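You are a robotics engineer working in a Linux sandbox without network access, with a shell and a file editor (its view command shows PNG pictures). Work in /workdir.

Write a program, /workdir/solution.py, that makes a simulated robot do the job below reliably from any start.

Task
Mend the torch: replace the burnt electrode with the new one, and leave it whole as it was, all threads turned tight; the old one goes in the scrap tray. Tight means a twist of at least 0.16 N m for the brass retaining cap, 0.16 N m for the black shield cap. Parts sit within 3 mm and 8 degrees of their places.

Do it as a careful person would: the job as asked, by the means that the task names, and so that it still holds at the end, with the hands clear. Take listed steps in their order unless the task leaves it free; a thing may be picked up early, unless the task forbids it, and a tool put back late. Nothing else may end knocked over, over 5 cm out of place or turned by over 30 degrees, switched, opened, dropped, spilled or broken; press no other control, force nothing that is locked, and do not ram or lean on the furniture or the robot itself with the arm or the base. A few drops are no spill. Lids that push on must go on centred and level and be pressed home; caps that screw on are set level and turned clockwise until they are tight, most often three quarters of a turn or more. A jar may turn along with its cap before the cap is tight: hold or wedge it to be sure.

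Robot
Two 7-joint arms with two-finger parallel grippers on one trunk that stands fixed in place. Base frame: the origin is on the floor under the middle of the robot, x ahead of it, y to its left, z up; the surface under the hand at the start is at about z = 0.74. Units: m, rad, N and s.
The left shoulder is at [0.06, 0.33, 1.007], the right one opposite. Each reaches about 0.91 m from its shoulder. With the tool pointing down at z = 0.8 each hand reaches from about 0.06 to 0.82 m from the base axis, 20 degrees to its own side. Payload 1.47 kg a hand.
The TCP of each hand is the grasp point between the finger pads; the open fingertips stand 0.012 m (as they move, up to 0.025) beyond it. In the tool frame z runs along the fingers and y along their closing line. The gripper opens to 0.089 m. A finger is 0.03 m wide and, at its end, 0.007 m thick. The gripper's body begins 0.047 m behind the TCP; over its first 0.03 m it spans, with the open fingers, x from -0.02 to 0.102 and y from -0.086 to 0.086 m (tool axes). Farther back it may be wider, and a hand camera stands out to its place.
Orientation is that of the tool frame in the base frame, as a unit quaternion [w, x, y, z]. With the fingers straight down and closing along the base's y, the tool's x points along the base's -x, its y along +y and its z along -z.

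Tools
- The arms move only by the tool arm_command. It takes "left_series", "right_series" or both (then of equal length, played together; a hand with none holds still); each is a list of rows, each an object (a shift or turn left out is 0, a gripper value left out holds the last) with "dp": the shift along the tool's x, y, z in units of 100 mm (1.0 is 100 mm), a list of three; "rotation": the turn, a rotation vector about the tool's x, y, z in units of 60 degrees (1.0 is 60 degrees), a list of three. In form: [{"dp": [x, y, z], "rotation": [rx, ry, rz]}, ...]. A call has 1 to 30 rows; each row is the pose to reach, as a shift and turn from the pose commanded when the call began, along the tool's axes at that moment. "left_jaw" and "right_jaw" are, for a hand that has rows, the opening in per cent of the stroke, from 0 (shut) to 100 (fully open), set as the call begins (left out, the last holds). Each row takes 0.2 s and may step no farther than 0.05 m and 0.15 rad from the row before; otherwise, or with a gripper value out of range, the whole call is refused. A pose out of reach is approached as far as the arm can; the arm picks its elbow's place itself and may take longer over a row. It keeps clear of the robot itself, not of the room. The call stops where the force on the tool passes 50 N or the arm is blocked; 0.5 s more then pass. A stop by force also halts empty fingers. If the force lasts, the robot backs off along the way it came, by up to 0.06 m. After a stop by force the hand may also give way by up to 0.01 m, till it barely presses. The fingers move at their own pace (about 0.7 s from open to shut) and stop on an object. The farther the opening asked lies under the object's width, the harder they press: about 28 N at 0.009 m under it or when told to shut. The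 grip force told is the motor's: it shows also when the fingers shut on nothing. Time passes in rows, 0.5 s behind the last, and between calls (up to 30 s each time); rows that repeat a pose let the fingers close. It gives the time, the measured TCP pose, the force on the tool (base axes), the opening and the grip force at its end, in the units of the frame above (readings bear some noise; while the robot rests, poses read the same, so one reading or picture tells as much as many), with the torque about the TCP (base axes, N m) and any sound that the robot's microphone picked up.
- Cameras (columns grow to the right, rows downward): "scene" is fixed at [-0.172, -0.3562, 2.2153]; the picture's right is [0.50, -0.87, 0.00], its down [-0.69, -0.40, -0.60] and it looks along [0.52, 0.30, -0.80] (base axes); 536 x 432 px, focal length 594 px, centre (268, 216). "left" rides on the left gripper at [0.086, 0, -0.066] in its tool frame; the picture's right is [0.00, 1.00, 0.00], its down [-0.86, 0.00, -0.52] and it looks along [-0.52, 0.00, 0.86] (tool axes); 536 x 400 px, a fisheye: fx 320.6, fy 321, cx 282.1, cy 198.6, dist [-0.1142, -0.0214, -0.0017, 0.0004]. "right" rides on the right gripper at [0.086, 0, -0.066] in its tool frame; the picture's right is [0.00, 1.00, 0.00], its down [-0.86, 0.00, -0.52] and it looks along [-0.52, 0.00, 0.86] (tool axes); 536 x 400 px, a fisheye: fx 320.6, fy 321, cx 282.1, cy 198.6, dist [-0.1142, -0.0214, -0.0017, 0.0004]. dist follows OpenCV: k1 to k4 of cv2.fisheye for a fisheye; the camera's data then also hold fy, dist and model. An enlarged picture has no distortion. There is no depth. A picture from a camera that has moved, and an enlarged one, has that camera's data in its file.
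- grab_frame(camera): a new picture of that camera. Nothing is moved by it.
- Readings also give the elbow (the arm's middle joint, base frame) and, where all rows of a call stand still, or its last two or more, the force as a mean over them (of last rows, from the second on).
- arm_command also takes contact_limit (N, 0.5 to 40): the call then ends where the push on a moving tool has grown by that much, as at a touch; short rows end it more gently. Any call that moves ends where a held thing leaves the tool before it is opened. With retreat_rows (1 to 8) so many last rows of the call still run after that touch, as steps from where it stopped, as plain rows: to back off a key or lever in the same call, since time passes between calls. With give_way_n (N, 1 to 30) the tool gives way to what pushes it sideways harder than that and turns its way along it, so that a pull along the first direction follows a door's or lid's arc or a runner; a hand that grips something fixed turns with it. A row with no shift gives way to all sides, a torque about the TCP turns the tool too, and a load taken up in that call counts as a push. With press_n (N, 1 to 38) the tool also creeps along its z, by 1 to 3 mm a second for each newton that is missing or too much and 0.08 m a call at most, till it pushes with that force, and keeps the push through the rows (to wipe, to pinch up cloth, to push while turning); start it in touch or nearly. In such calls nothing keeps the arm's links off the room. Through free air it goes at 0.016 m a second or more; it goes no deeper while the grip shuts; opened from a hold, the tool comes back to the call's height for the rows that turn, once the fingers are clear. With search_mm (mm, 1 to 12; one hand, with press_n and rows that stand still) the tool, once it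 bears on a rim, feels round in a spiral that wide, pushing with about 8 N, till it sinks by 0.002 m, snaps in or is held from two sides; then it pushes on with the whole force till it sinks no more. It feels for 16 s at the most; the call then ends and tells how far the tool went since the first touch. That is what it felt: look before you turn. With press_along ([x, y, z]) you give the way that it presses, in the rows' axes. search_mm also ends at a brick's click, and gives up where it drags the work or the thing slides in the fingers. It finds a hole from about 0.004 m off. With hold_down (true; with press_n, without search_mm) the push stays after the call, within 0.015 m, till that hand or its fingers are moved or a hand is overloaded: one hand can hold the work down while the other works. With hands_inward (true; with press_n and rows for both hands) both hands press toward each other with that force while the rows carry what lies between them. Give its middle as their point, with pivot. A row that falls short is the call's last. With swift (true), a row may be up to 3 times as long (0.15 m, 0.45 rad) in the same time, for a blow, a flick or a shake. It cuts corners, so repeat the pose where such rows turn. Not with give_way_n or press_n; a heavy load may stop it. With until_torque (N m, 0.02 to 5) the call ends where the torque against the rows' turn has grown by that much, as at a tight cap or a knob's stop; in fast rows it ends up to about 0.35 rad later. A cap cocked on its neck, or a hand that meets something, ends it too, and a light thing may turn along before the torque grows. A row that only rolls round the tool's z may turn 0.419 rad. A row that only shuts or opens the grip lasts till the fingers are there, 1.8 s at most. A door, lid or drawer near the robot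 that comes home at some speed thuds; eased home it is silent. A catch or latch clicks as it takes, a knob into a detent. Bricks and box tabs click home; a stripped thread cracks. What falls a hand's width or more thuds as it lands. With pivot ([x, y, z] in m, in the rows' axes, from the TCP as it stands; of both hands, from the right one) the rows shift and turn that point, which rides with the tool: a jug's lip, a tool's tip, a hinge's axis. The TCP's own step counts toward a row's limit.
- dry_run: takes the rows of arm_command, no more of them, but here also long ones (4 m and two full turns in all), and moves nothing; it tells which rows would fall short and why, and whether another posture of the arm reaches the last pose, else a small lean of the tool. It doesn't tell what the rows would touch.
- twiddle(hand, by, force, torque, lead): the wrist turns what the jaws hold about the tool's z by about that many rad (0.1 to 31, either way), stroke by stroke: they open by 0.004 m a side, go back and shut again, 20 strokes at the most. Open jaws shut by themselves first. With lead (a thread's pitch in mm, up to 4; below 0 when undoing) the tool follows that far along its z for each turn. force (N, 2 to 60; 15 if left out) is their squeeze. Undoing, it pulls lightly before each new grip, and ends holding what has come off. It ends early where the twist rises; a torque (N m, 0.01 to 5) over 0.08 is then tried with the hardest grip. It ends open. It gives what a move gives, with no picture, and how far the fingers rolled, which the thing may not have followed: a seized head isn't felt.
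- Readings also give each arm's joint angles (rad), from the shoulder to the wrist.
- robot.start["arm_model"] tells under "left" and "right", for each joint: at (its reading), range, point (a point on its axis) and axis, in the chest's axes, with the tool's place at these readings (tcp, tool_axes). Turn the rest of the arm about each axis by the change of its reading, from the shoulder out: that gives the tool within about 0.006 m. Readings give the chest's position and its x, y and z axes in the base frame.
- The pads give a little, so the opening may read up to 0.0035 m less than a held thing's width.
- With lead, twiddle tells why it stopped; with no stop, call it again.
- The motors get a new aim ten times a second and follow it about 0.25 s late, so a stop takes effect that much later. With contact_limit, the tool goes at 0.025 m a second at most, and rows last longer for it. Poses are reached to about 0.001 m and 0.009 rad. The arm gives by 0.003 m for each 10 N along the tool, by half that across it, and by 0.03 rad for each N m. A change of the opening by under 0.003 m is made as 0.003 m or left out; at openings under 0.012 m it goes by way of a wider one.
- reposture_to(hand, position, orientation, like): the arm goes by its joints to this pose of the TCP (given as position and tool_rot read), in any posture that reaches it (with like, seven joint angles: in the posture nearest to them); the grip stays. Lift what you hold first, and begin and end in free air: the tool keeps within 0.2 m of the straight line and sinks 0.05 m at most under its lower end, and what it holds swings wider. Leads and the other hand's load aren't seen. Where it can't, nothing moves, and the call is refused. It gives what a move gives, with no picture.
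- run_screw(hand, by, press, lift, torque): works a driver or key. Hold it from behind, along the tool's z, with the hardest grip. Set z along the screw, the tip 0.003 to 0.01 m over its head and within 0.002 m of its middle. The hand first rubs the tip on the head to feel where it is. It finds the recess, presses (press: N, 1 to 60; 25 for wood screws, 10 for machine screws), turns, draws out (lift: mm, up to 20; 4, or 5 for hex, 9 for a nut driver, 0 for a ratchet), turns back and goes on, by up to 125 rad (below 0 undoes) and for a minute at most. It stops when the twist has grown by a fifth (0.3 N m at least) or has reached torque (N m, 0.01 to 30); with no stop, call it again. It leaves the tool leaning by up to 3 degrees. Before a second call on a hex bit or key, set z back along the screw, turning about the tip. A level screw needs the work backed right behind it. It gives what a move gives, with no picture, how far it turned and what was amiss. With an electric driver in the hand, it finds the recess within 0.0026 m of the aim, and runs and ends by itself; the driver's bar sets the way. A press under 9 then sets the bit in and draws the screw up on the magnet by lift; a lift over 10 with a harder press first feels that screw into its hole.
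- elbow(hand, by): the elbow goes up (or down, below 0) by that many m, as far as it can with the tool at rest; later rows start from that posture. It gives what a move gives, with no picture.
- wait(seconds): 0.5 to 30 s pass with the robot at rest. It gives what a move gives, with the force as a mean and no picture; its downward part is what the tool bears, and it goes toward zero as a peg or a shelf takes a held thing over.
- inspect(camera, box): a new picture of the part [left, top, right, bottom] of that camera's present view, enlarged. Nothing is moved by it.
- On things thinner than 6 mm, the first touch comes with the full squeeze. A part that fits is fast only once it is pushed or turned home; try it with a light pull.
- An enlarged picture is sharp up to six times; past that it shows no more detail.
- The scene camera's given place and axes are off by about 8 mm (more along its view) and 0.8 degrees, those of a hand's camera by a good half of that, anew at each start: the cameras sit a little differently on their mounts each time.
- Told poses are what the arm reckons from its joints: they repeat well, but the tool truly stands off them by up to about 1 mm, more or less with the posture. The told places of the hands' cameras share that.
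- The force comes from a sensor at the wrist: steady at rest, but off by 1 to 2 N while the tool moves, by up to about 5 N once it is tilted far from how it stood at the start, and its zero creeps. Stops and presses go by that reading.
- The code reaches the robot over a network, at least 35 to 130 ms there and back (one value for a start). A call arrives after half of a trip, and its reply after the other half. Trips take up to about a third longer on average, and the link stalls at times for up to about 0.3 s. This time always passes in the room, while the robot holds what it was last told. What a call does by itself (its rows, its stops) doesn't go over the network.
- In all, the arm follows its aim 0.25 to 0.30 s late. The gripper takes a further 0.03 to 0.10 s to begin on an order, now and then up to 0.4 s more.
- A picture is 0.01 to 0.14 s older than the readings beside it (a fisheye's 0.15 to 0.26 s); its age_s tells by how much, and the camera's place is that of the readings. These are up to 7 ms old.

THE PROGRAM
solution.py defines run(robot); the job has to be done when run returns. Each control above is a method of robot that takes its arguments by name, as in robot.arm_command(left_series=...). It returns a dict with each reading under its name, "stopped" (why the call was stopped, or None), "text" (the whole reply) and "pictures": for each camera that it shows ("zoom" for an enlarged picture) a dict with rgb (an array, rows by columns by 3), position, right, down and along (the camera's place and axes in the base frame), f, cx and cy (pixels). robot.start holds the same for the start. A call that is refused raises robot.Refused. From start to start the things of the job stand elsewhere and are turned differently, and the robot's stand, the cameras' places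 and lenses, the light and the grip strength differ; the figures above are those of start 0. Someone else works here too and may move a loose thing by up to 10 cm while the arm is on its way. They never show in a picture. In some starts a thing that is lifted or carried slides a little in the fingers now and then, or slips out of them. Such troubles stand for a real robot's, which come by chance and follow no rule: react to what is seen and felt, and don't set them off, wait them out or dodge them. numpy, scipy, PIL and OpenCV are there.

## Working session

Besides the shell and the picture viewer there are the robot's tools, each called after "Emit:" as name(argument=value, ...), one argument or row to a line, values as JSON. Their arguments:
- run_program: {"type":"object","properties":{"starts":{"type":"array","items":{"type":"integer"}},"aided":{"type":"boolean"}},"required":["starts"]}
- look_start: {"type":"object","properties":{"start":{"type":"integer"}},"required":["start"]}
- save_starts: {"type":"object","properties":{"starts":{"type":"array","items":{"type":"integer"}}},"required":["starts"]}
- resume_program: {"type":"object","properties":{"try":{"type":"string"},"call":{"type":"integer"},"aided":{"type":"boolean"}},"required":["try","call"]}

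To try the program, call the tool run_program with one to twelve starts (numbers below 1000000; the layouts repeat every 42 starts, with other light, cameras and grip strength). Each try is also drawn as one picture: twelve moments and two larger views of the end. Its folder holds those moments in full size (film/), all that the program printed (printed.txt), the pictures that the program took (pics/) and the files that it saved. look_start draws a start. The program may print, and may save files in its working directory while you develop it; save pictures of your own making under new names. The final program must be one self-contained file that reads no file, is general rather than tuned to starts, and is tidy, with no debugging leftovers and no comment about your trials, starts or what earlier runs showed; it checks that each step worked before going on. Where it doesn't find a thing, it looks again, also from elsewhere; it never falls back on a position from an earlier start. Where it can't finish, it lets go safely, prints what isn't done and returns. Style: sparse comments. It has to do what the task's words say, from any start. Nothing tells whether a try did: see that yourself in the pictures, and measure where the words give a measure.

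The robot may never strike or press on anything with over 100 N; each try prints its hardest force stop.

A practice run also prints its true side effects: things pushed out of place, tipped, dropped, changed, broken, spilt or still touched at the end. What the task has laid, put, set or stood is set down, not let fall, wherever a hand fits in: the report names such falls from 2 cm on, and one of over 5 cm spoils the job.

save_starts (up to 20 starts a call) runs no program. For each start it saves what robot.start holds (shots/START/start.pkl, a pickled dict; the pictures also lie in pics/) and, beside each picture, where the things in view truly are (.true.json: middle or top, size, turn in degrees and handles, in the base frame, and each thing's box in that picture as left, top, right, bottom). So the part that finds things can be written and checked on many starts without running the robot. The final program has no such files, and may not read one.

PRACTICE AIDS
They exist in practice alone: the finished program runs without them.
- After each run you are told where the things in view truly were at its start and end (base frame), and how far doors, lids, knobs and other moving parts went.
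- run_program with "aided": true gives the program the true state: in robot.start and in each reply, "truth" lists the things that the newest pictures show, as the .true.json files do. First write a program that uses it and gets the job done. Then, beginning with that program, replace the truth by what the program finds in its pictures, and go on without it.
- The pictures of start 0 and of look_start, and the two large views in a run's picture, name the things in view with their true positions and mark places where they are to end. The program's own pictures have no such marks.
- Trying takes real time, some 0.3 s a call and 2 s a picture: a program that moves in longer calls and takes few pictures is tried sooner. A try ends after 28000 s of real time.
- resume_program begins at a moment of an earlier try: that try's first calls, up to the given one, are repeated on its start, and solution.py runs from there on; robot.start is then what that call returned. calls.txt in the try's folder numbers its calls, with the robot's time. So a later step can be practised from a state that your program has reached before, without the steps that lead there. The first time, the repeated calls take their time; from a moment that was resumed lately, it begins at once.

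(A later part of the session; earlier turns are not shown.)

```bash
cd /workdir; ls; cat build.py; wc -l src/*.py; cat src/a_motion.py
```

```text
aided.py
armlib.py
ba.pkl
ba.py
build.py
core.py
dd.py
devhead.py
devlib.py
dv.py
dw.py
ed.py
exa.py
exb.py
exc.py
exd.py
exe.py
exf.py
exg.pkl
exg.py
far.py
flip.py
gather.py
geo.py
hm.py
inj_data.py
inj_drop.py
inj_lift.py
inj_misc.py
inj_torch.py
kin.py
layouts.py
mk.sh
mont.py
motion.py
mounts.pkl
nov.py
pics
pred.py
prof.py
ql.py
rmap.py
runs
shots
showlog.py
solution.py
sp.py
src
src_v1
src_v2
srv.py
start0
t1.py
t2.py
t3.py
t4.py
t5.py
t6.py
t7.py
t8.py
t9.py
tight.py
tools_list.py
tr.pkl
tr.py
v
import sys,re
mode=sys.argv[1]
src=''.join(open(f'/workdir/src/{n}.py').read() for n in('a_motion','b_vision','c_world','d_job'))
lines=[l for l in src.split('\n') if not re.match(r'from \w+ import \*  # DEV',l)]
if mode=='final':
    out='\n'.join(l for l in lines if not l.endswith('# DEV'))
else:
    out=open('/workdir/src/dev.py').read()+'\n'.join(lines)+''.join(open(f).read() for f in sys.argv[2:])
open('/workdir/solution.py','w').write(out); compile(out,'solution.py','exec'); print(len(out.split('\n')),'lines')
  259 src/a_motion.py
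  186 src/b_vision.py
  196 src/c_world.py
  592 src/d_job.py
   21 src/dev.py
 1254 total
"""Replace the burnt electrode of the plasma torch, with the left hand and its camera."""
import cv2
import numpy as np
from scipy.spatial.transform import Rotation

UP = np.array([0.0, 0.0, 1.0])
TABLE = 0.74
TRAVEL = TABLE + 0.18
STROKE = 0.089
CELL = 0.004


class Trouble(Exception):
    """The job cannot go on."""


class Dropped(Trouble):
    """The held part has left the fingers."""


def unit(v):
    return v / np.maximum(np.linalg.norm(v, axis=-1, keepdims=True), 1e-12)


def spin(vector):
    return cv2.Rodrigues(np.asarray(vector, float))[0]


def rotvec(matrix):
    return Rotation.from_matrix(matrix).as_rotvec()


def attitude(yaw, lean=0.0):
    """Tool axes. At yaw 0 the camera is on the robot's side; lean tips the fingers toward the camera's side."""
    return spin(UP * np.radians(yaw)) @ spin([0, np.radians(lean), 0]) @ np.diag([-1.0, 1.0, -1.0])


def at_height(point, z):
    return np.array([point[0], point[1], z])


def bearing(vector):
    return np.degrees(np.arctan2(vector[1], vector[0]))


def apart(a, b):
    return np.linalg.norm((a - b)[..., :2], axis=-1)


def grid(centre, reach, step):
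    side = np.arange(-reach, reach + step / 2, step)
    return centre + np.stack(np.meshgrid(side, side, [0.0], indexing="ij"), -1)[:, :, 0]


def line(*stops, step=0.045):
    """Poses on straight lines from the first stop through the others, each given as (position, yaw, lean)."""
    poses = []
    for (p0, yaw0, lean0), (p, yaw, lean) in zip(stops, stops[1:]):
        count = int(np.ceil(max(np.linalg.norm(p - p0) / step, np.hypot(yaw - yaw0, lean - lean0) / 7.2, 1)))
        for f in np.arange(1, count + 1) / count:
            poses.append((p0 + (p - p0) * f, attitude(yaw0 + (yaw - yaw0) * f, lean0 + (lean - lean0) * f)))
    return poses


class Arm:
    def __init__(self, robot, side):
        self.robot, self.side = robot, side
        self.model = robot.start["arm_model"][side]
        self.chest = np.array(robot.start["chest position"])
        self.shoulder = self.chest + self.model["point"][0]
        self.wall = self.shoulder[1] + 0.165
        self.load = None
        self.read(robot.start)
        self.aim_p, self.aim_R, self.doubt = self.p.copy(), self.R.copy(), 1.0

    def read(self, reply):
        def own(name):
            return np.array(reply[f"{self.side}_{name}"])

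        self.p, self.R = own("position"), Rotation.from_quat(np.roll(own("tool_rot"), -1)).as_matrix()
        self.width, self.q = float(own("gripper_width")), own("joint angles")
        self.force, self.torque = own("force"), own("wrist_torque")

    def mind(self, stop):
        if self.load and (self.width < 0.005 or "left the tool" in (stop or "")):
            part, self.load = self.load, None
            raise Dropped(f"the {part.name} slipped out of the fingers")
        return stop

    def aim(self):
        """The commanded position, yaw (unwrapped by the wrist joint) and lean."""
        R = self.aim_R
        guess = 180 + np.degrees(self.q[6] - self.q[0] - self.q[2])
        yaw = np.degrees(np.arctan2(-R[0, 1], R[1, 1]))
        return self.aim_p, guess + (yaw - guess + 180) % 360 - 180, np.degrees(np.arctan2(R[2, 0], -R[2, 2]))

    def chain(self, q):
        """Joint points with the TCP last, tool axes and Jacobian at the joint angles q."""
        points = self.chest + np.vstack([self.model["point"], self.model["tcp"]])
        axes = np.vstack([self.model["axis"], self.model["tool_axes"]])
        for i in range(7):
            turn = spin(unit(axes[i]) * (q[i] - self.model["at"][i]))
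            points[i + 1:] = (points[i + 1:] - points[i]) @ turn.T + points[i]
            axes[i + 1:] = axes[i + 1:] @ turn.T
        return points, axes[7:].T, np.vstack([np.cross(axes[:7], points[7] - points[:7]).T, axes[:7].T])

    def track(self, q, p, R, rounds=3, free=1):
        for _ in range(rounds):
            points, axes, J = self.chain(q)
            error = np.r_[p - points[7], rotvec(R @ axes.T)]
            q = q + np.clip((J * free).T @ np.linalg.solve(J * free @ J.T + 1e-5 * np.eye(6), error), -0.4, 0.4)
        return q if np.linalg.norm(error) < 0.003 else None

    def easy(self, q):
        """Whether the posture is clear of the wall, of the joints' limits and of places where the arm swerves."""
        if q is None:
            return False
        points, (low, high) = self.chain(q)[0], np.array(self.model["range"]).T
        return (min((q - low).min(), (high - q).min()) > 0.08 and abs(q[2]) < 0.9 and 0.65 < q[3] < 2.65 and q[5] > 0.2
                and points[3, 1] < self.wall - 0.15 and points[4:7, 1].max() < self.wall - 0.11
                and points[7, 0] > 0.2 and bearing(points[4] - self.shoulder) > -70)

    def rehearse(self, q, poses):
        """Whether the arm, moving its joints least, gets through the poses with ease."""
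        for pose in poses:
            q = self.track(q, *pose)
            if not self.easy(q):
                return False
        return True

    def leads(self, route):
        return self.rehearse(self.q, line(self.aim(), *route))

    def posture_for(self, start, *stops):
        """Plain joint angles at the start from which the stops can be passed, or None."""
        p, R = start[0], attitude(*start[1:])
        turn = -np.radians(bearing(p - 0.27 * R[:, 2] - self.shoulder))
        for twist in (0, 0.5, -0.5):
            q = np.array([turn - twist, 0.2, twist, 1.8, 0, 1.1, np.radians(start[1]) + turn - np.pi])
            q = self.track(q, p, R, 10, np.arange(7) != 2)
            if self.easy(q) and self.rehearse(q, line(start, *stops)):
                return q
        return None

    def send(self, steps, jaw=None, **options):
        rows = [{"dp": (shift * 10).tolist(), "rotation": (turn * 3 / np.pi).tolist()} for shift, turn in steps]
        if jaw is not None:
            options[self.side + "_jaw"] = float(np.clip(100 * jaw / STROKE, 0, 100))
        reply = self.robot.arm_command(**{self.side + "_series": rows}, **options)
        self.read(reply)
        stop, (shift, turn) = reply["stopped"], steps[-1]
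        if stop and "row's line" in stop and shift.any() and np.linalg.norm(turn) < 0.02:
            way = unit(self.aim_R @ shift)
            self.aim_p, self.doubt = self.aim_p + way * (way @ (self.p - self.aim_p)), max(self.doubt, 0.4)
        elif stop or "press_n" in options:
            self.aim_p, self.aim_R, self.doubt = self.p.copy(), self.R.copy(), 1.0
        else:
            self.aim_p, self.aim_R = self.aim_p + self.aim_R @ shift, self.aim_R @ spin(turn)
        LOG(self, reply, options)  # DEV
        if "blocked" in (self.mind(stop) or ""):
            raise Trouble("the arm is blocked")
        return stop

    def go(self, p, yaw=None, lean=None, jaw=None, step=None, **options):
        """Move on a straight line, gently when loaded. Returns why the move was stopped, or None."""
        (_, yaw0, lean0), step = self.aim(), step or (0.02 if self.load else 0.045)
        poses = line(self.aim(), (p, yaw0 if yaw is None else yaw, lean0 if lean is None else lean), step=step)
        while poses:
            batch, poses = poses[:22], poses[22:]
            if not poses and not options:
                batch += batch[-1:] * 2
            back = self.aim_R.T
            stop = self.send([(back @ (q - self.aim_p), rotvec(back @ R)) for q, R in batch], jaw, **options)
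            if stop:
                return stop
        # Rows count from the commanded pose, which isn't told: keep an estimate of it.
        if not options and np.linalg.norm(self.p - self.aim_p) < 0.003:
            gain = self.doubt / (self.doubt + 1)
            self.doubt = self.doubt * (1 - gain) + 0.01
            self.aim_p = self.aim_p + gain * (self.p - self.aim_p)
            self.aim_R = spin(gain * rotvec(self.R @ self.aim_R.T)) @ self.aim_R
        return None

    def touch(self, p, limit):
        """Creep toward p. Returns whether something was met on the way."""
        return self.go(p, step=0.004, contact_limit=limit) is not None

    def rise(self):
        if self.aim_p[2] < TRAVEL - 0.002:
            self.go(at_height(self.aim_p, TRAVEL))

    def repose(self, pose, like):
        """Go to the pose by the joints, unless the hand would dip or near the wall. Returns whether it got there."""
        p, R = pose[0], attitude(*pose[1:])
        way = np.array([self.chain(q)[0] for q in np.linspace(self.q, like, 12)])
        if way[:, 7, 2].min() < TRAVEL - 0.012 or way[1:, 3, 1].max() > max(self.wall - 0.145, way[0, 3, 1] + 0.005):
            return False
        try:
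            reply = self.robot.reposture_to(hand=self.side, position=p.tolist(), like=like.tolist(),
                                            orientation=np.roll(Rotation.from_matrix(R).as_quat(), 1).tolist())
        except self.robot.Refused:
            SAY("REFUSED", pose)  # DEV
            return False
        self.read(reply)
        LOG(self, reply, {"like": like})  # DEV
        arrived = not reply["stopped"] and np.linalg.norm(self.p - p) < 0.005
        self.aim_p, self.aim_R, self.doubt = (p.copy(), R, 0.3) if arrived else (self.p.copy(), self.R.copy(), 1.0)
        self.mind(reply["stopped"])
        return arrived

    def home(self, yaw=90):
        """Take up a plain posture high over the work."""
        for _ in range(3):
            pose = self.shoulder + [0.5, -0.18, 0.04], np.clip(self.aim()[1], 30, 330), 0
            if self.repose(pose, self.posture_for(pose)) and not self.go(pose[0], yaw):
                return
            self.go(self.aim_p + 0.04 * (UP + unit(pose[0] - self.aim_p)))
        raise Trouble("the arm finds no way back")

    def set_out(self, routes, jaw=None):
        """Go to the first stop of the first route that the arm can follow. Returns its index, or None."""
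        self.rise()
        for i, route in enumerate(routes):
            like = self.posture_for(*route)
            if like is None:
                continue
            if not self.leads(route):
                self.home(route[0][1])
            if not self.leads(route):
                self.repose(route[0], like)
            if self.leads(route):
                if self.go(*route[0], jaw):
                    raise Trouble("the hand met something on its way")
                return i
            SAY("ASTRAY", route[0], like, self.q)  # DEV
        return None

    def travel(self, *stops, jaw=None):
        if self.set_out([stops], jaw) is None:
            raise Trouble("a place is out of reach")

    def jaw(self, opening):
        self.send([(np.zeros(3), np.zeros(3))], opening)

    def let_go(self, opening):
        self.load = None
        self.jaw(opening)

    def roll(self, degrees, rise=0.0, step=23.0, **options):
        """Turn the upright hand anticlockwise as seen from above."""
        count = max(int(np.ceil(abs(degrees) / step)), 1)
        shares = np.arange(1, count + 1) / count
        return self.send([(-UP * rise * f, -UP * np.radians(degrees) * f) for f in shares], **options)

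    def swing_to(self, azimuth):
        """Turn the whole arm about its shoulder."""
        offset = self.p - self.shoulder
        turns = np.outer(np.arange(1, 15) / 14, UP * np.radians(azimuth - bearing(offset)))
        self.send([(self.R.T @ (spin(turn) @ offset - offset), self.R.T @ turn) for turn in turns])
```

```bash
cd /workdir; cat src/b_vision.py
```

```text
from a_motion import *  # DEV


def box(x, y, z, step=0.006):
    sides = [np.linspace(low, high, int((high - low) / step) + 2) for low, high in (x, y, z)]
    points = np.stack(np.meshgrid(*sides), -1).reshape(-1, 3)
    return points[((points == points.min(0)) | (points == points.max(0))).any(1)]


def finger_points(opening):
    half = opening / 2
    finger = np.vstack([box((-0.015, 0.015), (half, half + 0.008), (0.005, 0.025)),
                        box((-0.015, 0.015), (half, half + 0.016), (-0.02, 0.005)),
                        box((-0.02, 0.02), (half + 0.005, half + 0.035), (-0.05, -0.025))])
    return np.vstack([finger, finger * [1, -1, 1]])


def hand_points(opening):
    """Points on the outside of the fingers, the gripper's body, the camera and the wrist, in tool axes."""
    around = np.arange(32) * np.pi / 16
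    wrist = [(0.05 * np.cos(a), 0.055 * np.sin(a), -z) for a in around for z in np.arange(0.075, 0.3, 0.015)]
    return np.vstack([finger_points(opening), wrist,
                      box((-0.02, 0.02), (-0.04 - opening / 2, 0.04 + opening / 2), (-0.077, -0.047)),
                      box((0.065, 0.104), (-0.02, 0.02), (-0.1, -0.047)),
                      box((-0.065, -0.045), (-0.025, 0.025), (-0.14, -0.09))])


class View:
    """A picture of the hand camera, with the camera's place corrected by mount (shift and turn in tool axes)."""

    def __init__(self, picture, arm, mount):
        self.picture, self.tcp, self.tool = picture, arm.p, arm.R
        self.remount(mount)
        rgb, wide = np.asarray(picture["rgb"], np.float32), "dist" in picture
        self.size = np.array(rgb.shape[1::-1])
        self.clear = np.ones(rgb.shape[:2], np.uint8)
        if wide:
            hand = self.project(arm.p + finger_points(arm.width) @ arm.R.T)
            hand = np.vstack([hand, self.size * [[0.1, 1], [0.95, 1]]])
            cv2.fillConvexPoly(self.clear, cv2.convexHull(hand.astype(np.int32)), 0)
        # Tones are red against green, blue against green, and green, on a log scale.
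        logs = np.log(cv2.GaussianBlur(rgb, (0, 0), 0.8 if wide else 2.5) + 4)
        self.tones = logs @ np.float32([[1, 0, 0], [-1, -1, 1], [0, 1, 0]]) * self.clear[..., None]
        # Edges are kept as the cosine and sine of twice their direction, and their power.
        logs = cv2.GaussianBlur(np.log(rgb + 12), (0, 0), 1.0 if wide else 1.4)
        gx, gy = cv2.Sobel(logs, -1, 1, 0, scale=1 / 8), cv2.Sobel(logs, -1, 0, 1, scale=1 / 8)
        power = (gx * gx + gy * gy).sum(2)
        scale = self.clear / (power + 6 * np.median(power) + 2e-5)
        self.edges = np.dstack([(gx * gx - gy * gy).sum(2) * scale, 2 * (gx * gy).sum(2) * scale, power])

    def remount(self, mount):
        self.mount = mount
        told = np.array([self.picture[name] for name in ("right", "down", "along")])
        self.axes = told @ self.tool @ spin(mount[3:]).T @ self.tool.T
        self.eye = self.picture["position"] + self.tool @ mount[:3]

    def project(self, points):
        picture, local = self.picture, (points - self.eye) @ self.axes.T
        if "dist" in picture:
            radius = np.maximum(np.hypot(local[..., 0], local[..., 1]), 1e-9)
            angle = np.arctan2(radius, local[..., 2])
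            scale = np.where(angle < 1.1, angle * np.polyval([*picture["dist"][::-1], 1], angle * angle), 9) / radius
        else:
            scale = 1 / np.maximum(local[..., 2], 1e-3)
        focal = [picture["f"], picture.get("fy", picture["f"])]
        return local[..., :2] * scale[..., None] * focal + [picture["cx"], picture["cy"]]

    def lines(self, points, tangents):
        """Pixels and picture normals of edge points."""
        pixels = self.project(points)
        along = unit(self.project(points + 2e-4 * tangents) - pixels)
        return pixels, along[..., ::-1] * [1, -1]

    def shows(self, tone, spread):
        return (np.abs(self.tones - tone) < spread).all(2).astype(np.float32)


def sample(image, pixels):
    flat = pixels.reshape(-1, 2).astype(np.float32)
    flat = np.pad(flat, ((0, 1024 - len(flat) % 1024), (0, 0))).reshape(-1, 1024, 2)
    values = cv2.remap(image, flat, None, cv2.INTER_LINEAR).reshape(-1, *image.shape[2:])
    return values[:pixels.size // 2].reshape(*pixels.shape[:-1], *image.shape[2:])


def agreement(field, normals):
    """1 on a clear edge with that normal, -1 on one across it, 0 on plain ground."""
    nx, ny = normals[..., 0], normals[..., 1]
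    return field[..., 0] * (nx * nx - ny * ny) + field[..., 1] * 2 * nx * ny


def outline(stack, out, high, spacing):
    """Edges of turned bodies on one axis, seen from (out, 0, high): points, tangents and the body of each."""
    points, tangents, owners = [], [], []
    for owner, profile in enumerate(stack):
        steps = np.diff(profile, axis=0)
        normals = unit(steps[:, ::-1] * [1, -1])
        for i, (r, z) in enumerate(profile):
            count = 2 * max(int(np.pi * r / spacing), 3)
            angle = (np.arange(count if r else 0) + 0.5) * 2 * np.pi / count
            faces = normals[max(i - 1, 0):i + 1]
            lit = faces[:, :1] * (out * np.cos(angle) - r) + faces[:, 1:] * (high - z) > 0
            angle = angle[lit.any(0) if len(faces) == 1 or faces[0] @ faces[1] < 0.92 else lit[0] != lit[1]]
            points.append(np.c_[r * np.cos(angle), r * np.sin(angle), 0 * angle + z])
            tangents.append(np.c_[-np.sin(angle), np.cos(angle), 0 * angle])
        for (r, z), step, (nr, nz) in zip(profile, steps, normals):
            cos = (r - nz * (high - z) / nr) / max(out, 1e-6) if nr > 0.1 else 2
            count = round(np.linalg.norm(step) / spacing)
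            for sin in np.sqrt(1 - cos * cos) * np.array([-1, 1]) if abs(cos) < 1 and count else ():
                rs, zs = ([r, z] + np.outer((np.arange(count) + 0.5) / count, step)).T
                points.append(np.c_[rs * cos, rs * sin, zs])
                tangents.append(np.tile(unit(np.array([step[0] * cos, step[0] * sin, step[1]])), (count, 1)))
        owners += [owner] * (sum(map(len, points)) - len(owners))
    points, tangents = np.vstack(points), np.vstack(tangents)
    rays = points + np.geomspace(5e-4, 0.09, 26)[:, None, None] * unit([out, 0, high] - points)
    radius, seen = np.hypot(rays[..., 0], rays[..., 1]), np.ones(len(points), bool)
    for profile in stack:
        seen &= (radius > np.interp(rays[..., 2], profile[:, 1], profile[:, 0], 0, 0) - 2e-4).all(0)
    return points[seen], tangents[seen], np.array(owners)[seen]


def frames(eye, feet, axis):
    """For bodies at feet along axis: their axes as rows, x toward the eye, and the eye's place in them."""
    axis = np.broadcast_to(axis, feet.shape)
    high = ((eye - feet) * axis).sum(-1)
    across = eye - feet - high[..., None] * axis
    x = unit(across)
    return np.stack([x, np.cross(axis, x), axis], -2), np.linalg.norm(across, axis=-1), high


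def rank(view, stack, feet, axis, blur, spacing):
    """How well the picture's edges back each of many places."""
    field = cv2.GaussianBlur(view.edges[..., :2], (0, 0), blur)
    frame, out, high = frames(view.eye, feet, axis)
    groups, scores = np.round(np.arctan2(out, high) / 0.1), np.zeros(len(feet))
    for group in np.unique(groups):
        members = np.flatnonzero(groups == group)
        points, tangents, _ = outline(stack, out[members].mean(), high[members].mean(), spacing)
        for some in np.array_split(members, 1 + len(members) // 2000) if len(points) else ():
            pixels, normals = view.lines(feet[some, None] + points @ frame[some], tangents @ frame[some])
            scores[some] = agreement(sample(field, pixels), normals).mean(1)
    return scores


def snap(view, pixels, normals, width):
    """For each edge point, the way to the picture's edges near it and how well they back it."""
    reach = np.arange(-np.ceil(3 * width) - 1, np.ceil(3 * width) + 2)
    field = sample(view.edges, pixels[:, None] + reach[:, None] * normals[:, None])
    before, here, after = (np.sqrt(field[:, s, 2]) for s in (slice(-2), slice(1, -1), slice(2, None)))
    peak = (here > before) & (here >= after)
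    offset = reach[1:-1] + peak * 0.5 * (after - before) / np.maximum(2 * here - before - after, 1e-9)
    weight = peak * np.maximum(agreement(field[:, 1:-1], normals[:, None]), 0) ** 2
    weight = weight * np.exp(-0.5 * (offset / width) ** 2)
    total = weight.sum(1)
    return (weight * offset).sum(1) / (total + 1e-9), np.minimum(total, 1)


def freedom(shifts=(), turns=(), mount=()):
    """Ways in which a fit may move a body or the camera, each as long as it is likely to go."""
    rows = [np.r_[s, np.zeros(9)] for s in shifts] + [np.r_[np.zeros(3), t, np.zeros(6)] for t in turns]
    return np.array(rows + [np.r_[np.zeros(6), m] for m in mount])


def fit(views, stack, foot, axis, ways, widest):
    """Lay the outline on the pictures' edges. Returns foot, axis and the share of each body's edges found."""
    amount, mount = np.zeros(len(ways)), views[0].mount
    for width in np.repeat([w for w in (40, 30, 20, 12, 8, 5, 3, 2) if w <= widest], 2):
        change = amount @ ways
        at, along = foot + change[:3], spin(change[3:6]) @ axis
        stiffness, pull, found, total = np.eye(len(ways)), -amount, np.zeros(len(stack)), np.zeros(len(stack))
        for view in views:
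            view.remount(mount + change[6:])
            frame, out, high = frames(view.eye, at, along)
            points, tangents, owners = outline(stack, out, high, 0.001)
            points = at + points @ frame
            pixels, normals = view.lines(points, tangents @ frame)
            inside = ((pixels > 3) & (pixels < view.size - 4)).all(1)
            gap, weight = snap(view, pixels, normals, width)
            slope = np.stack([((view.project(points + e) - pixels) * normals).sum(1) for e in 1e-5 * np.eye(3)], 1)
            J = 1e5 * np.c_[slope, np.cross(points - at, slope),
                            -slope @ view.tool, -np.cross(points - view.eye, slope) @ view.tool] @ ways.T
            weighted = J.T * weight * inside / max(width, 3) ** 2
            stiffness, pull = stiffness + weighted @ J, pull + weighted @ gap
            found += np.bincount(owners, weight * inside, len(stack))
            total += np.bincount(owners, 0.5 + 0.5 * inside, len(stack))
        amount = amount + np.linalg.solve(stiffness, pull)
    return at, along, found / np.maximum(total, 20)
```

```bash
cd /workdir; cat src/c_world.py
```

```text
from b_vision import *  # DEV

# Tones against the table's wood, and their spread.
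WOOD = (-0.005, -0.01, -0.2), (0.055, 0.12, 0.7)
COPPER = (0.42, -0.45, -0.6), (0.2, 0.3, 0.9)
BURNT = (-0.05, 0.24, -1.25), (0.13, 0.15, 0.95)
BRASS = (0.08, -0.63, -0.25), (0.22, 0.37, 1.1)
STEEL = (-0.04, 0.08, -0.45), (0.12, 0.2, 0.8)
BLACK = (-0.08, 0.18, -1.05), (0.18, 0.24, 0.9)
TIN = (-0.21, 0.25, 0.1), (0.12, 0.2, 1.0)

# Half lengths and height, and the height of the tray's floor.
PLATE = np.array([0.05, 0.06, 0.008])
TRAY = np.array([0.045, 0.04, 0.025])
TRAY_FLOOR = 0.004
AMPLE = 5


class Part:
    """A turned part, in mm: its profile (radius, height), its foot's height in the torch, and how it is gripped."""

    def __init__(self, name, profile, seat=0, grip=0, tone=STEEL, droop=0, threaded=False):
        self.name, self.tone, self.droop, self.threaded = name, tone, droop, threaded
        self.profile, self.seat, self.grip = np.array(profile) / 1000, seat / 1000, grip / 1000
        self.radius, self.height = self.profile.max(0)
        self.opening = 2 * self.radius + 0.015
        self.foot, self.axis, self.in_torch = None, UP, False

    def middle(self):
        return self.foot + self.axis * self.height / 2

    def width_above(self, z):
        return 2 * self.profile[self.profile[:, 1] > z, 0].max(initial=self.radius / 2)

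    def extent(self, axis, way):
        """How far the part reaches from its foot along way."""
        cos = np.clip(axis @ way, -1, 1)
        return (self.profile @ [np.sqrt(1 - cos * cos), cos]).max()

    def lying(self, heading):
        return slanted(90 + self.droop, heading)

    def rests(self):
        return [UP] + [-UP] * self.threaded + [self.lying(heading) for heading in range(0, 360, 15)]

    def settle(self, axis):
        """The axis with which it comes to rest when let go like this, and the angle through which it tips."""
        tilt = np.degrees(np.arccos(np.clip(axis[2], -1, 1)))
        if tilt < 0.55 * np.degrees(np.arctan2(self.radius, self.height / 2)):
            return UP, tilt
        return self.lying(bearing(axis)), abs(tilt - 90 - self.droop)

    def footing(self, floors, axis):
        """Its foot when it rests with its middle over points of the floor."""
        return floors + at_height(-axis * self.height / 2, self.extent(axis, -UP))

    def coloured(self, view, wood, feet, axis):
        """The share of its surface that shows its colour, if it were at feet."""
        z = np.linspace(0.12, 0.88, 5) * self.height
        r = 0.8 * np.interp(z, self.profile[:, 1], self.profile[:, 0])
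        skin = np.vstack([np.c_[r * np.cos(angle), r * np.sin(angle), z] for angle in (-0.6, 0, 0.6)])
        pixels = view.project(feet[..., None, :] + skin @ frames(view.eye, feet, axis)[0])
        return sample(view.shows(wood + self.tone[0], self.tone[1]), pixels).mean(-1)


def slanted(tilt, heading):
    return spin(UP * np.radians(heading)) @ spin([0, np.radians(tilt), 0]) @ UP


def slants(*tilts):
    return [slanted(tilt, heading) for tilt in tilts for heading in range(0, 360, 30)]


def resting_freedom(axis):
    return freedom(np.eye(3)[:2] * 0.002, [] if abs(axis[2]) > 0.9 else [UP * 0.1, np.cross(UP, axis) * 0.03])


def disc(cells):
    side = np.arange(-cells, cells + 1)
    return (np.hypot(side[:, None], side) < cells + 0.3).astype(np.uint8)


def peaks(scores, places, least):
    """Up to four places of the highest scores, well apart."""
    found = []
    while len(found) < 4 and scores.max(initial=0) > least:
        found.append(places[np.unravel_index(scores.argmax(), scores.shape)])
        scores = scores * (apart(places, found[-1]) > 0.04)
    return found


class Table:
    """The table top round the torch: where bare wood shows, and how high the rest may stand."""

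    def __init__(self, torch, views):
        self.cells, self.torch = grid(torch, 0.4, CELL), torch
        self.tray, self.tray_axes = None, None
        tones = np.array([sample(view.tones, view.project(self.cells)) for view in views])
        seen = tones[..., 2] > 0.5
        near = tones[seen & (apart(self.cells, torch) < 0.2)]
        self.wood = np.median(near, 0)
        for _ in range(3):
            self.wood = np.median(near[(np.abs(near - self.wood) < [0.12, 0.2, 0.7]).all(1)], 0)
        votes = (np.abs(tones - self.wood - WOOD[0]) < WOOD[1]).all(-1).sum(0)
        free = (votes >= np.maximum(0.25 * seen.sum(0), 1)).astype(np.uint8)
        _, blobs, stats, _ = cv2.connectedComponentsWithStats(1 - cv2.morphologyEx(free, cv2.MORPH_OPEN, disc(2)))
        area = stats[blobs, cv2.CC_STAT_AREA] * (blobs > 0)
        self.blocked, self.large = area > 5, area > 2000
        self.wall = self.cells[0, (~self.blocked).sum(0) * CELL > 0.1, 1].max(initial=torch[1] + 0.3)
        self.blocked &= self.outside(torch, np.eye(3), PLATE) > 0.01
        self.bench = (self.cells[..., 1] < self.wall - 0.04) & (self.cells[..., 0] < torch[0] + 0.27)

    def outside(self, centre, axes, size):
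        return (np.abs((self.cells - centre) @ axes)[..., :2] - size[:2]).max(-1)

    def heights(self, parts, small=0.03):
        # Small things are taken to be low, large ones to rise like the leaning cards.
        run = (self.large & (self.cells[..., 0] > self.torch[0] - 0.15)) * CELL
        for i in range(1, len(run)):
            run[i] += run[i - 1] * self.large[i]
        heights = np.clip(2 * run + (self.cells[..., 1] > self.wall), small, 0.3) * self.blocked
        heights[self.outside(self.torch, np.eye(3), PLATE) < 0.001] = PLATE[2]
        if self.tray is not None:
            outside = self.outside(self.tray, self.tray_axes, TRAY)
            heights[outside < 0.002] = TRAY[2] + 0.002
            heights[outside < -0.005] = TRAY_FLOOR
        for part in parts:
            for z in np.linspace(0, part.height, 12):
                r, centre = np.interp(z, part.profile[:, 1], part.profile[:, 0]), part.foot + part.axis * z
                top = centre[2] + r * np.hypot(*part.axis[:2]) + 0.004 - TABLE
                heights = np.maximum(heights, top * (apart(self.cells, centre) < r + CELL / 2))
        return heights.astype(np.float32)

    def under(self, points):
        """Indices of the cells under the points."""
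        cells = np.round((points - self.cells[0, 0])[..., :2] / CELL).astype(int).clip(0, len(self.cells) - 1)
        return cells[..., 0], cells[..., 1]

    def floors(self, points):
        """The points of the table, the torch's plate or the tray's floor under these."""
        heights = self.heights([])[self.under(points)]
        return points * [1, 1, 0] + UP * (TABLE + heights * (heights < 0.01))[..., None]

    def rooms(self, poses, openings, parts):
        """The room for each pose of the hand: 0 for none, 1 if the small things are flat, and so on up to AMPLE."""
        heights, rooms = self.heights(parts), []
        grown = np.dstack([self.heights(parts, 0.018)] + [cv2.dilate(heights, disc(cells)) for cells in range(AMPLE - 1)])
        grown = TABLE + np.where(grown > 0, grown, -0.002)
        hands = {opening: hand_points(opening) for opening in set(openings)}
        for (tcp, yaw, lean), opening in zip(poses, openings):
            points = tcp + hands[opening] @ attitude(yaw, lean).T
            rooms.append((points[:, 2:] > grown[self.under(points)]).all(0).sum())
        return np.array(rooms)

    def not_wood(self, view):
        return (1 - view.shows(self.wood + WOOD[0], WOOD[1])) * (view.tones[..., 2] > 1.9)

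    def novelties(self, view, part, others):
        """Places where something of the part's size shows on what was bare wood."""
        heights, spots = self.heights(others), self.cells + UP * part.radius
        tops, rays = cv2.dilate(heights, disc(2)), view.eye - spots
        hidden = (heights > 0) | (cv2.dilate(np.uint8(self.large), disc(5)) > 0) | ~self.bench
        for z in np.arange(0, 0.13, 0.005):
            hidden |= tops[self.under(spots + rays * z / rays[..., 2:])] > z + part.radius + 0.003
        odd = sample(self.not_wood(view), view.project(spots)) * ~hidden
        return peaks(cv2.GaussianBlur(odd, (0, 0), 1.3 + 0.45 * part.radius / CELL), self.cells, 0.2)

    def bare(self, view, spot, radius):
        around = self.cells[apart(self.cells, spot) < radius]
        return sample(view.shows(self.wood + WOOD[0], WOOD[1]), view.project(around)).mean() > 0.8

    def see_tray(self, view):
        """Look for the tray's rim round a patch of tin. Returns whether it was found."""
        tin = sample(view.shows(self.wood + TIN[0], TIN[1]), view.project(self.cells + UP * TRAY[2] / 2))
        ring = disc(21) - np.pad(disc(17), 4)
        hemmed = cv2.filter2D(np.float32(self.blocked), -1, ring / ring.sum())
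        free = (hemmed < 0.3) & self.bench & (apart(self.cells, self.torch) > 0.08)
        centres = self.cells[free & (cv2.blur(tin, (13, 13)) > 0.5)]
        if not len(centres):
            return False
        along = np.linspace(-0.75, 0.75, 12)
        ways = [spin(UP * np.pi / 2 * quarter) for quarter in range(4)]
        rim = np.vstack([np.c_[0 * along + 1, along, 0 * along + 1] @ way.T for way in ways]) * (TRAY - [0.001, 0.001, 0])
        tangents = np.repeat([way[:, 1] for way in ways], len(along), 0)
        field, best = cv2.GaussianBlur(view.edges[..., :2], (0, 0), 2), (0, None, None)
        for axes in (spin(UP * np.radians(turn)) for turn in range(0, 180, 5)):
            pixels, normals = view.lines(centres[:, None] + rim @ axes.T, tangents @ axes.T)
            shown = np.maximum(sample(view.clear, pixels).mean(1), 0.8)
            scores = agreement(sample(field, pixels), normals).mean(1) / shown
            if scores.max() > best[0]:
                best = scores.max(), centres[scores.argmax()], axes
        self.score, self.best = best[0], best  # DEV
        if best[0] > 0.45:
            _, self.tray, self.tray_axes = best
            self.blocked &= self.outside(self.tray, self.tray_axes, TRAY) > 0.014
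        return best[0] > 0.45
```

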